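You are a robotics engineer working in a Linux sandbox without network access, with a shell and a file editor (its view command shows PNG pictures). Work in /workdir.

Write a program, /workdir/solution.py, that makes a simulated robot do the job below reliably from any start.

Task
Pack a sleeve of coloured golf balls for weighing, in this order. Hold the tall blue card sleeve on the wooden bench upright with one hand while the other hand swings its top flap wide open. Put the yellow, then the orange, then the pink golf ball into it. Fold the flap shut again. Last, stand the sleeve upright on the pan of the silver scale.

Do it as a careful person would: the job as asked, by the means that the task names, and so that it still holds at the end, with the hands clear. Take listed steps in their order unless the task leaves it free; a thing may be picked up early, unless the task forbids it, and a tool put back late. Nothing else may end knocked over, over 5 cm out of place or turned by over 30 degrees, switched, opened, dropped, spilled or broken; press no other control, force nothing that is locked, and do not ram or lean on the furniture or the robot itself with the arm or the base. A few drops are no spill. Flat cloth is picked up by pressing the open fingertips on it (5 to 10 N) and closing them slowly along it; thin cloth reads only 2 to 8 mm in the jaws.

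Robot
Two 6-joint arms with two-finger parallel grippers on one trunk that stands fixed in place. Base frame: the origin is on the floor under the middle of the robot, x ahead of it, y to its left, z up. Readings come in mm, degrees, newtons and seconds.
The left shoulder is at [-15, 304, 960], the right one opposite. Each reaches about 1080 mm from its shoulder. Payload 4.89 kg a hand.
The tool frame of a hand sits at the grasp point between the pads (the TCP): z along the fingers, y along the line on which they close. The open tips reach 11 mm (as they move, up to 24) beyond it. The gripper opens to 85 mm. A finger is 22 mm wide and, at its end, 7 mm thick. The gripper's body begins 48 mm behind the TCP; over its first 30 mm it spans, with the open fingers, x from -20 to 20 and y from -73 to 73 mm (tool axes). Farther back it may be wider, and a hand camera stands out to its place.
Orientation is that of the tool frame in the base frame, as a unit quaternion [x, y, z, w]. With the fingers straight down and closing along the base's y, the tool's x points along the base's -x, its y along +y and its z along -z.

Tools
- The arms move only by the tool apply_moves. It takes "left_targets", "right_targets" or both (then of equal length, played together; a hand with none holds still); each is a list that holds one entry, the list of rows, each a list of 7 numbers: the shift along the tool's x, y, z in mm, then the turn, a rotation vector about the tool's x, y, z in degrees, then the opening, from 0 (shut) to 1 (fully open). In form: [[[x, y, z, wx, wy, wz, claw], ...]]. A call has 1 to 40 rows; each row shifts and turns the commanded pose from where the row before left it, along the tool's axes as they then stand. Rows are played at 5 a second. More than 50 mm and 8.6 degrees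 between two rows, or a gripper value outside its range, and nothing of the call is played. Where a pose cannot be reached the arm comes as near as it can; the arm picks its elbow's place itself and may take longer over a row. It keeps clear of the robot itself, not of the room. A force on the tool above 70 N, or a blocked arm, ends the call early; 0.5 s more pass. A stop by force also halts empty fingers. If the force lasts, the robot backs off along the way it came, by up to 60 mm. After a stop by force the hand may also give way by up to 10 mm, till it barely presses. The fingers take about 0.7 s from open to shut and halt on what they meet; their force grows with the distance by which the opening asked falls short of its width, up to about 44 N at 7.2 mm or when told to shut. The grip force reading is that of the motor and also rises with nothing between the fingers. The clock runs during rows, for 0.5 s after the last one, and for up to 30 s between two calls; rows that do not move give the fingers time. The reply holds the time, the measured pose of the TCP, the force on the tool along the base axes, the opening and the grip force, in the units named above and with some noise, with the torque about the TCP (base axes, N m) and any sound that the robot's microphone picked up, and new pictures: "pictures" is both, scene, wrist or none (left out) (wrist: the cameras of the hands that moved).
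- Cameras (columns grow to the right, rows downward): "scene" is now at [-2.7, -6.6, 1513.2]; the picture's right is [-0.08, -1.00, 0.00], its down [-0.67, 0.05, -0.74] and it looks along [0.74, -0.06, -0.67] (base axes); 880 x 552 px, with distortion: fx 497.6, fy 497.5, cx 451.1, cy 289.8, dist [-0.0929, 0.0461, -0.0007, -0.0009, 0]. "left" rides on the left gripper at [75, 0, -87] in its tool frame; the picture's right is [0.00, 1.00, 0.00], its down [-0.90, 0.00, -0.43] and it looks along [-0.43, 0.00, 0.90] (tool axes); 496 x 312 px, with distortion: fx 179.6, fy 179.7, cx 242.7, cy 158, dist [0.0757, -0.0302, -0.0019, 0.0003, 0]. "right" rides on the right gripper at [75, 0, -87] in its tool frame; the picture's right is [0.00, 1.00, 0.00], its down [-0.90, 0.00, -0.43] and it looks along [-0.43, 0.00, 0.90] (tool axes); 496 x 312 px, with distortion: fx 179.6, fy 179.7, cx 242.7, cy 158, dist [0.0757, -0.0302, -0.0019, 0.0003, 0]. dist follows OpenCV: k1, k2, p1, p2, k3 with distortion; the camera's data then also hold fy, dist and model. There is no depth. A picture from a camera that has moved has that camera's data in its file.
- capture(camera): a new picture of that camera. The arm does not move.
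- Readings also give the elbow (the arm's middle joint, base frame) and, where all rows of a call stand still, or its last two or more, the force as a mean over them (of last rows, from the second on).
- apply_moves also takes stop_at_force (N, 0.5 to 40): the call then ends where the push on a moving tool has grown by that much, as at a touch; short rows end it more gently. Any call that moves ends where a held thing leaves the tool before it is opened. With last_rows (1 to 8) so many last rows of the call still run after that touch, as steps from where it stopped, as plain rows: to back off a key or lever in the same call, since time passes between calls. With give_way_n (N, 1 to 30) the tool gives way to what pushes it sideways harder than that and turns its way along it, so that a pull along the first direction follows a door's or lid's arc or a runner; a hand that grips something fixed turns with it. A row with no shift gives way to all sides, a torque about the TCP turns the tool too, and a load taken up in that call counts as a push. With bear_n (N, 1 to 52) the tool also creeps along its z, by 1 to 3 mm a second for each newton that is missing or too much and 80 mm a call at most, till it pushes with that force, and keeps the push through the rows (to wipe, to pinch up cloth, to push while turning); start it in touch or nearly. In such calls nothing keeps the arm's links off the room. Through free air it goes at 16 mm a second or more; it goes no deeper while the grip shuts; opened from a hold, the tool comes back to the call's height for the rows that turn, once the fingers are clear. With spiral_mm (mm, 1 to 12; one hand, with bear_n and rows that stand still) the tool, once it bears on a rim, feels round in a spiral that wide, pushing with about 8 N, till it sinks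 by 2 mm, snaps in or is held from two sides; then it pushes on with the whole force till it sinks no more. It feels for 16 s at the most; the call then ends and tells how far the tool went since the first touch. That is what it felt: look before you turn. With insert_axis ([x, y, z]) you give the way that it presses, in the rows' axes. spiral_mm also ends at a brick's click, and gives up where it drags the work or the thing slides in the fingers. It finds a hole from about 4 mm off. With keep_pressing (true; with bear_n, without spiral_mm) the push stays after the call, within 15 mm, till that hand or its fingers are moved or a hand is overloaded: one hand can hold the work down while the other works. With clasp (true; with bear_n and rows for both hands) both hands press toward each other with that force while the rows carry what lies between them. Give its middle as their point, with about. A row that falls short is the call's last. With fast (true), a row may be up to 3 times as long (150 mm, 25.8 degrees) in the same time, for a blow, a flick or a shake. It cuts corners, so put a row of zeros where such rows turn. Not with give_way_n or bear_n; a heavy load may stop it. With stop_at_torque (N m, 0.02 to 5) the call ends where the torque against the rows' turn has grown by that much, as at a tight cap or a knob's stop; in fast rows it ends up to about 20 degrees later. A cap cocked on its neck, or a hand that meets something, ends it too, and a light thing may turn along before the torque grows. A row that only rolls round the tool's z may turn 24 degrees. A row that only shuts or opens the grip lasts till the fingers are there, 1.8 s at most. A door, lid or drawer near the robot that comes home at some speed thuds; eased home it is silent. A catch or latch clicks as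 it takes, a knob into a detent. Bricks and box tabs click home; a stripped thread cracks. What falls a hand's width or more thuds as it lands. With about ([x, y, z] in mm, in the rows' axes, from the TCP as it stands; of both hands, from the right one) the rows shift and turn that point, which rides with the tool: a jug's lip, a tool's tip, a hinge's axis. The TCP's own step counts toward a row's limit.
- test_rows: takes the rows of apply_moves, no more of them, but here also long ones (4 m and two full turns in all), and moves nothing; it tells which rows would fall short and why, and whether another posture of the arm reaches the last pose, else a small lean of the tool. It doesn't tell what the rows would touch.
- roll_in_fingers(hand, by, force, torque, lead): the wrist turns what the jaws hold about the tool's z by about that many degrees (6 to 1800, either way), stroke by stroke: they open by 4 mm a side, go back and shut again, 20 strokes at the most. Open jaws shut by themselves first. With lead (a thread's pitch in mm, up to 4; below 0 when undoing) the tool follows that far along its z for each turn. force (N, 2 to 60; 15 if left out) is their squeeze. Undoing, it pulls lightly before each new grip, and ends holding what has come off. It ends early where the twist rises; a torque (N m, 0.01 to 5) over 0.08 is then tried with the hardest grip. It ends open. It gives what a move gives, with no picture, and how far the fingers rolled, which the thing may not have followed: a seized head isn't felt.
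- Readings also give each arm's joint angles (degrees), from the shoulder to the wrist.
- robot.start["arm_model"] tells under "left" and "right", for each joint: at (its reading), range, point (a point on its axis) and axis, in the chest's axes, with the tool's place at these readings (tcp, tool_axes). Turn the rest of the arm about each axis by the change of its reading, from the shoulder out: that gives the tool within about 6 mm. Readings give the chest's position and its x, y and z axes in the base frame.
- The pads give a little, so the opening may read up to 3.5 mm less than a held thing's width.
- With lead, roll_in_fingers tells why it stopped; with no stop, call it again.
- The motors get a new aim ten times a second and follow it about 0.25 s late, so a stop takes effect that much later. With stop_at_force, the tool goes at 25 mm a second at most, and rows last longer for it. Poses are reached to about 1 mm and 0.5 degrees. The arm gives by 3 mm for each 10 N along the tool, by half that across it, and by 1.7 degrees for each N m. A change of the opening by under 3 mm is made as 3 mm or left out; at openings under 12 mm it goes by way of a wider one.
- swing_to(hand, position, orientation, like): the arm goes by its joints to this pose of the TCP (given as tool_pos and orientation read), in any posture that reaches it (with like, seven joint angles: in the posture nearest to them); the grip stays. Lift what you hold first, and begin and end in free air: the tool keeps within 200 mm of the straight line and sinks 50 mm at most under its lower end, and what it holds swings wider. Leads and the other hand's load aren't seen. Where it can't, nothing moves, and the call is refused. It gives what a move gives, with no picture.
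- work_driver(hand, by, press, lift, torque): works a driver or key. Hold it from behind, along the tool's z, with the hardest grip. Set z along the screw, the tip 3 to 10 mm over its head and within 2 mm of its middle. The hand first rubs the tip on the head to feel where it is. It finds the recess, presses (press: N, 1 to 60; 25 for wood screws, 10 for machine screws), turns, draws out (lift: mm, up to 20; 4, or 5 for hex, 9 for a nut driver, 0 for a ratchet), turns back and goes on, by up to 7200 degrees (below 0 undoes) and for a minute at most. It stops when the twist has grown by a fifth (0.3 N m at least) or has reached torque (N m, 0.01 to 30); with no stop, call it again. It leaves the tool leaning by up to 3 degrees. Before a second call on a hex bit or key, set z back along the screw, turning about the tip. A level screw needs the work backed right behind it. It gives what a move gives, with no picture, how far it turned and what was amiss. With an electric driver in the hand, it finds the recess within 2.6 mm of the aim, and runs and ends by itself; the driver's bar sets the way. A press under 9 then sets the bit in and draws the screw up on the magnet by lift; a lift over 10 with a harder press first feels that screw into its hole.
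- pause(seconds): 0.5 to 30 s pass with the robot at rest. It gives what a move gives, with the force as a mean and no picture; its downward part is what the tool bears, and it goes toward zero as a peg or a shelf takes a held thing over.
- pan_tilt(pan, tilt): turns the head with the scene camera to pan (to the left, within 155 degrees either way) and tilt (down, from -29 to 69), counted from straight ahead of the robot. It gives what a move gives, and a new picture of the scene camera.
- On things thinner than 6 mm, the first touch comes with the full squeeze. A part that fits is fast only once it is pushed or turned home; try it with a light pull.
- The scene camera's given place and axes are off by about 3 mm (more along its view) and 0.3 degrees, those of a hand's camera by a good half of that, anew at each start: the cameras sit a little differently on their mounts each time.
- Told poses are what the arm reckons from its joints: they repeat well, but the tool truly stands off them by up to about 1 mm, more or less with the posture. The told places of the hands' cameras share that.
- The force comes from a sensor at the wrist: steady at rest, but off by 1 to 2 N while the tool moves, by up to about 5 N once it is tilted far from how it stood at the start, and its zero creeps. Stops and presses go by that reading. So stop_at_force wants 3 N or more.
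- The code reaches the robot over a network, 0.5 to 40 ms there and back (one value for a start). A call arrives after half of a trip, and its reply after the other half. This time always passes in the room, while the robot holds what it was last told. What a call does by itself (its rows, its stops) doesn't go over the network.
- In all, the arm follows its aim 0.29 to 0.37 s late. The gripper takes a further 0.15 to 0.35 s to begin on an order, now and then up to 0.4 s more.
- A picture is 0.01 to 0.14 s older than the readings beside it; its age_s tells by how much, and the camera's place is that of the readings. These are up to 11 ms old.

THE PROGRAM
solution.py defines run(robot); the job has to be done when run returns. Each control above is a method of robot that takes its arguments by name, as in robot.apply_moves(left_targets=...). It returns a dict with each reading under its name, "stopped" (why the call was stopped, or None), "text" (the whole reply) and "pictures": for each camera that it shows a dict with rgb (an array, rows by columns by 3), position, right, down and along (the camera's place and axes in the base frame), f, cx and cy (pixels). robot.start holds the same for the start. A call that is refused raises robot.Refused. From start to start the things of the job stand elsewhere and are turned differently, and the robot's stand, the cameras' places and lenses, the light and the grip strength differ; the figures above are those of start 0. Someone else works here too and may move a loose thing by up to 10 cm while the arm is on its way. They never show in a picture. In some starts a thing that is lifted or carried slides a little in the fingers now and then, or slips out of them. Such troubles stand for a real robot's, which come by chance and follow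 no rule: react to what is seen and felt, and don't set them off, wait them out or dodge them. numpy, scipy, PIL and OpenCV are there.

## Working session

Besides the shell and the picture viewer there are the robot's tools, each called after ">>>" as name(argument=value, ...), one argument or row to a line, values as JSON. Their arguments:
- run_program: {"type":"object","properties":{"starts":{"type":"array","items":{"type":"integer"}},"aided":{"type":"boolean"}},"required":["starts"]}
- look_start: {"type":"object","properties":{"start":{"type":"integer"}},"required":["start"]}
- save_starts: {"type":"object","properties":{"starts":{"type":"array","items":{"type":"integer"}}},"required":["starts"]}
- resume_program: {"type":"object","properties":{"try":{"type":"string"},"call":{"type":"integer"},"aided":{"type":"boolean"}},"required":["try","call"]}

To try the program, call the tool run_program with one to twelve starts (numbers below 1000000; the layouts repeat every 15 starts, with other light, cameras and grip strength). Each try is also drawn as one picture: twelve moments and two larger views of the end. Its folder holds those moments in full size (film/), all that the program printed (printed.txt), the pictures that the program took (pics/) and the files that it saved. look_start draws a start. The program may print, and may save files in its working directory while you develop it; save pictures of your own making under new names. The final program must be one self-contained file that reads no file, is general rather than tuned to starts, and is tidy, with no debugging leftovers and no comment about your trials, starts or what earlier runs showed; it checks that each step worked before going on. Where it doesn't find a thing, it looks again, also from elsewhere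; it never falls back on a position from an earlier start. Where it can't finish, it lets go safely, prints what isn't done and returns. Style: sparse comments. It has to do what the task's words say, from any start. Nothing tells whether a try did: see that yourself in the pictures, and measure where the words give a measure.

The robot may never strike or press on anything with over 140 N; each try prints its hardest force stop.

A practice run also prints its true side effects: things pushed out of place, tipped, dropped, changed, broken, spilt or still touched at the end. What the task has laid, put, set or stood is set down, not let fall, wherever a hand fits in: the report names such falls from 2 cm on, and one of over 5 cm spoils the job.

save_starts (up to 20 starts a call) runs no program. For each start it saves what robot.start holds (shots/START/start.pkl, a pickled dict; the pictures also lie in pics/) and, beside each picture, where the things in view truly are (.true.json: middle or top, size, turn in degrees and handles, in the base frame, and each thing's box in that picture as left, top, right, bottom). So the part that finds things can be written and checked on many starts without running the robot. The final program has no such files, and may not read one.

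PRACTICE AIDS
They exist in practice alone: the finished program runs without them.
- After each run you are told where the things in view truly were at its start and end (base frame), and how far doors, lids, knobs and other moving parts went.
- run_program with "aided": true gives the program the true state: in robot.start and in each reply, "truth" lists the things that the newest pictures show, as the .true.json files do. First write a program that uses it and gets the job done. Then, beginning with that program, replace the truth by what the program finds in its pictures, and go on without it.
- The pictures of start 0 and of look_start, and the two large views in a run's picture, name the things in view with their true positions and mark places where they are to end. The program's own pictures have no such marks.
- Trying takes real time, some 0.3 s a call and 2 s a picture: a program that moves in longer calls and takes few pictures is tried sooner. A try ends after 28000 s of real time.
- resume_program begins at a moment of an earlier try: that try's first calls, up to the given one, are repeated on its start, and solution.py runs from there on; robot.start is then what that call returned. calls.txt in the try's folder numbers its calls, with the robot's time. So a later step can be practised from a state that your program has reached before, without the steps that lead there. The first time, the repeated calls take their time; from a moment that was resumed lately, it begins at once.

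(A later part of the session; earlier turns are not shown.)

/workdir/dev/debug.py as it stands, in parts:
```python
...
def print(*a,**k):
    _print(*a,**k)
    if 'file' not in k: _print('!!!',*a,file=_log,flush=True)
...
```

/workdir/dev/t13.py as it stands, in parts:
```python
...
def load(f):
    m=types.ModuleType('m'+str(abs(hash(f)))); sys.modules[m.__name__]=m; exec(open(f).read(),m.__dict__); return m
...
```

View /tmp/ends.png

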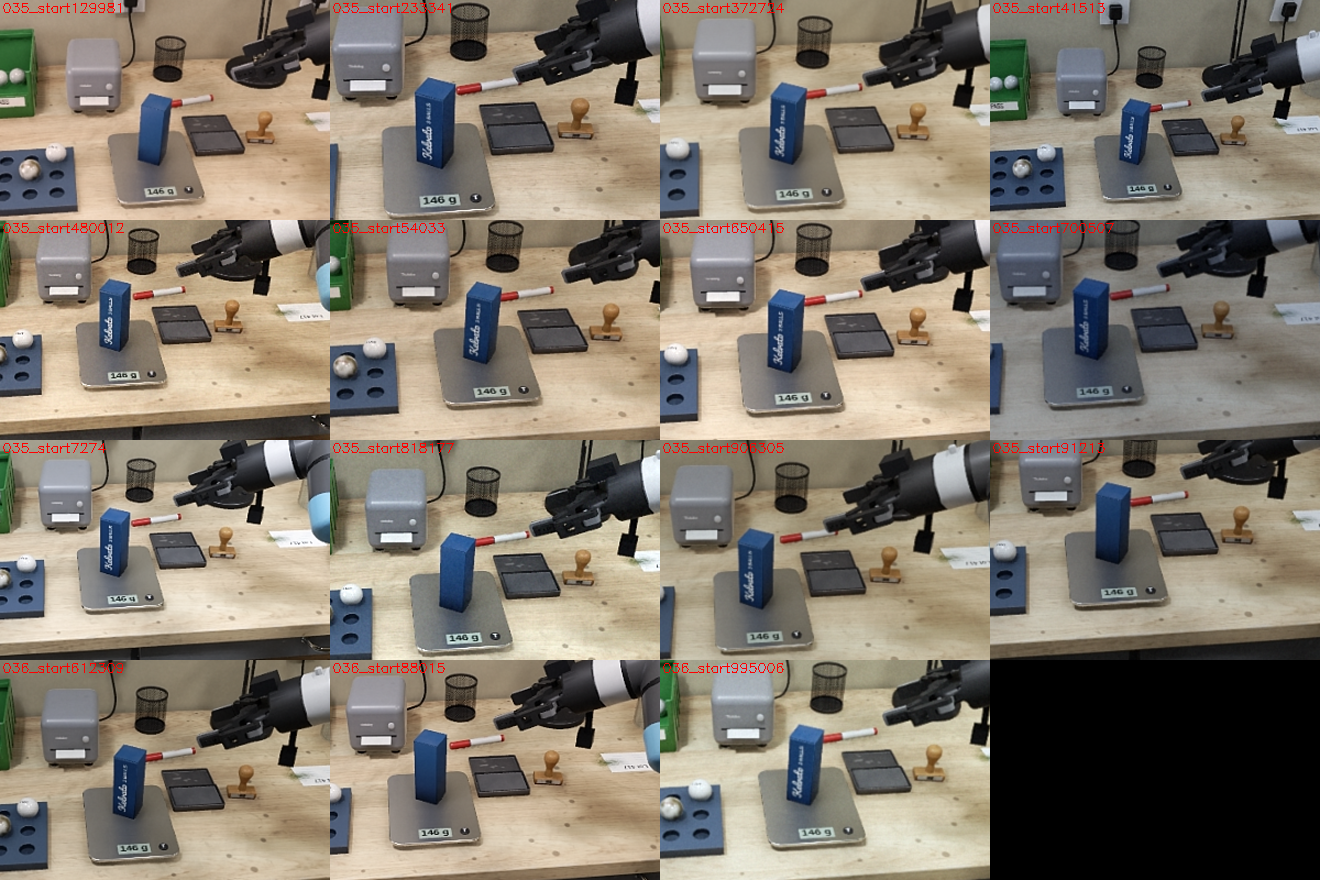

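View /tmp/order.png

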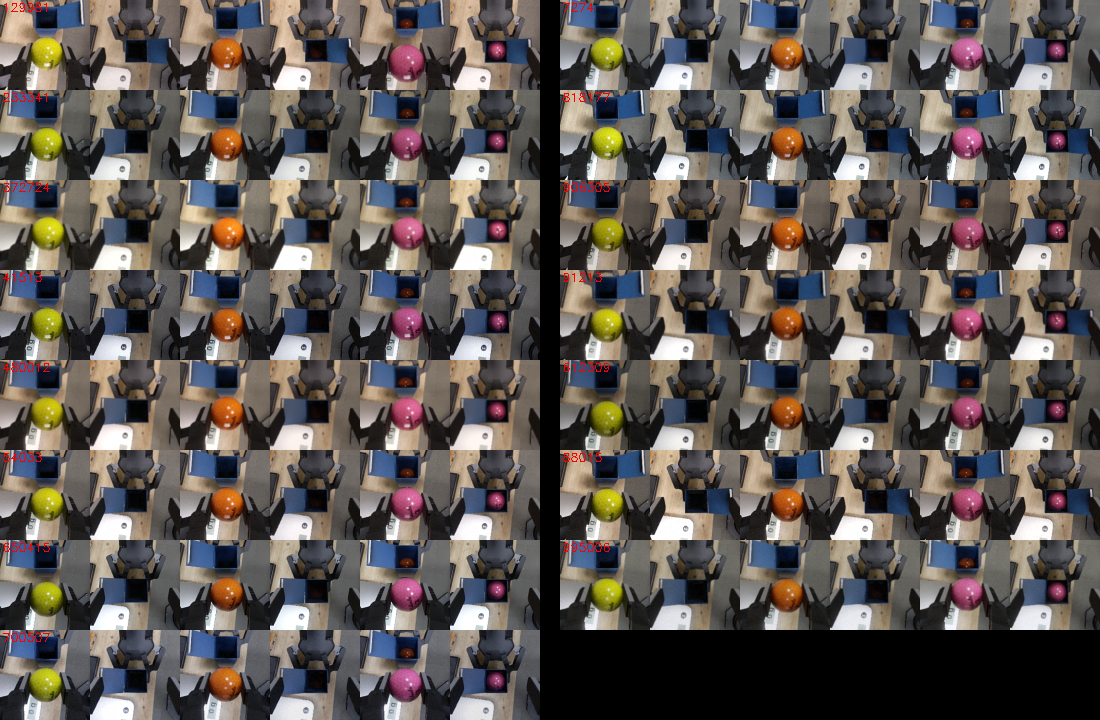

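```bash
cd /workdir; cat dev/vision.py dev/job.py | cmp - solution.py && echo same; grep -n -i 'truth\|open(\|pickle\|debug' solution.py; sed -n '112,121p' runs/035_start129981/calls.txt; cat > /tmp/s.py <<'E'
import glob,cv2,numpy as np,json
ims=[]
for r in ('035_start129981','034_start3006'):
    f=sorted(glob.glob(f'/workdir/runs/{r}/pics/*right.png'))[-1]
    print(f,json.load(open(f[:-4]+'.json'))['position']); im=cv2.imread(f); cv2.putText(im,r,(2,14),0,.5,(0,0,255)); ims.append(im)
cv2.imwrite('/tmp/a.png',np.hstack(ims))
E
python3 /tmp/s.py
```

```text
same
112 180.0 s capture
113 184.4 s apply_moves
114 185.4 s pan_tilt
115 188.7 s apply_moves
116 188.7 s capture
117 190.1 s apply_moves
118 195.4 s apply_moves
119 195.4 s capture
120 199.0 s apply_moves
121 200.9 s apply_moves
/workdir/runs/035_start129981/pics/139_right.png [592.4, -439.0, 997.6]
/workdir/runs/034_start3006/pics/138_right.png [591.6, -434.4, 997.8]
```

View /tmp/a.png

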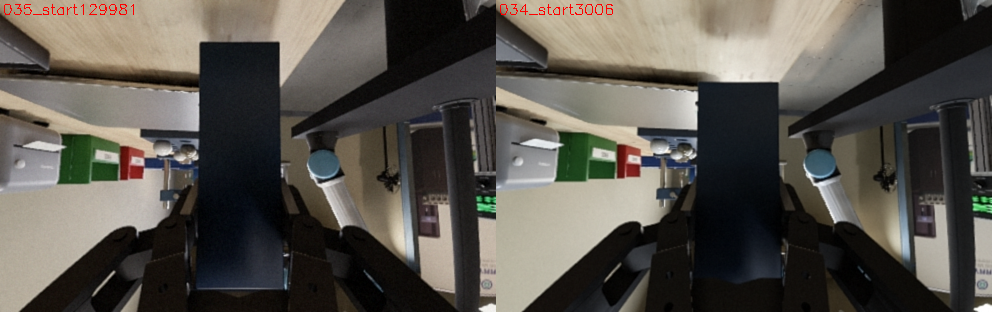

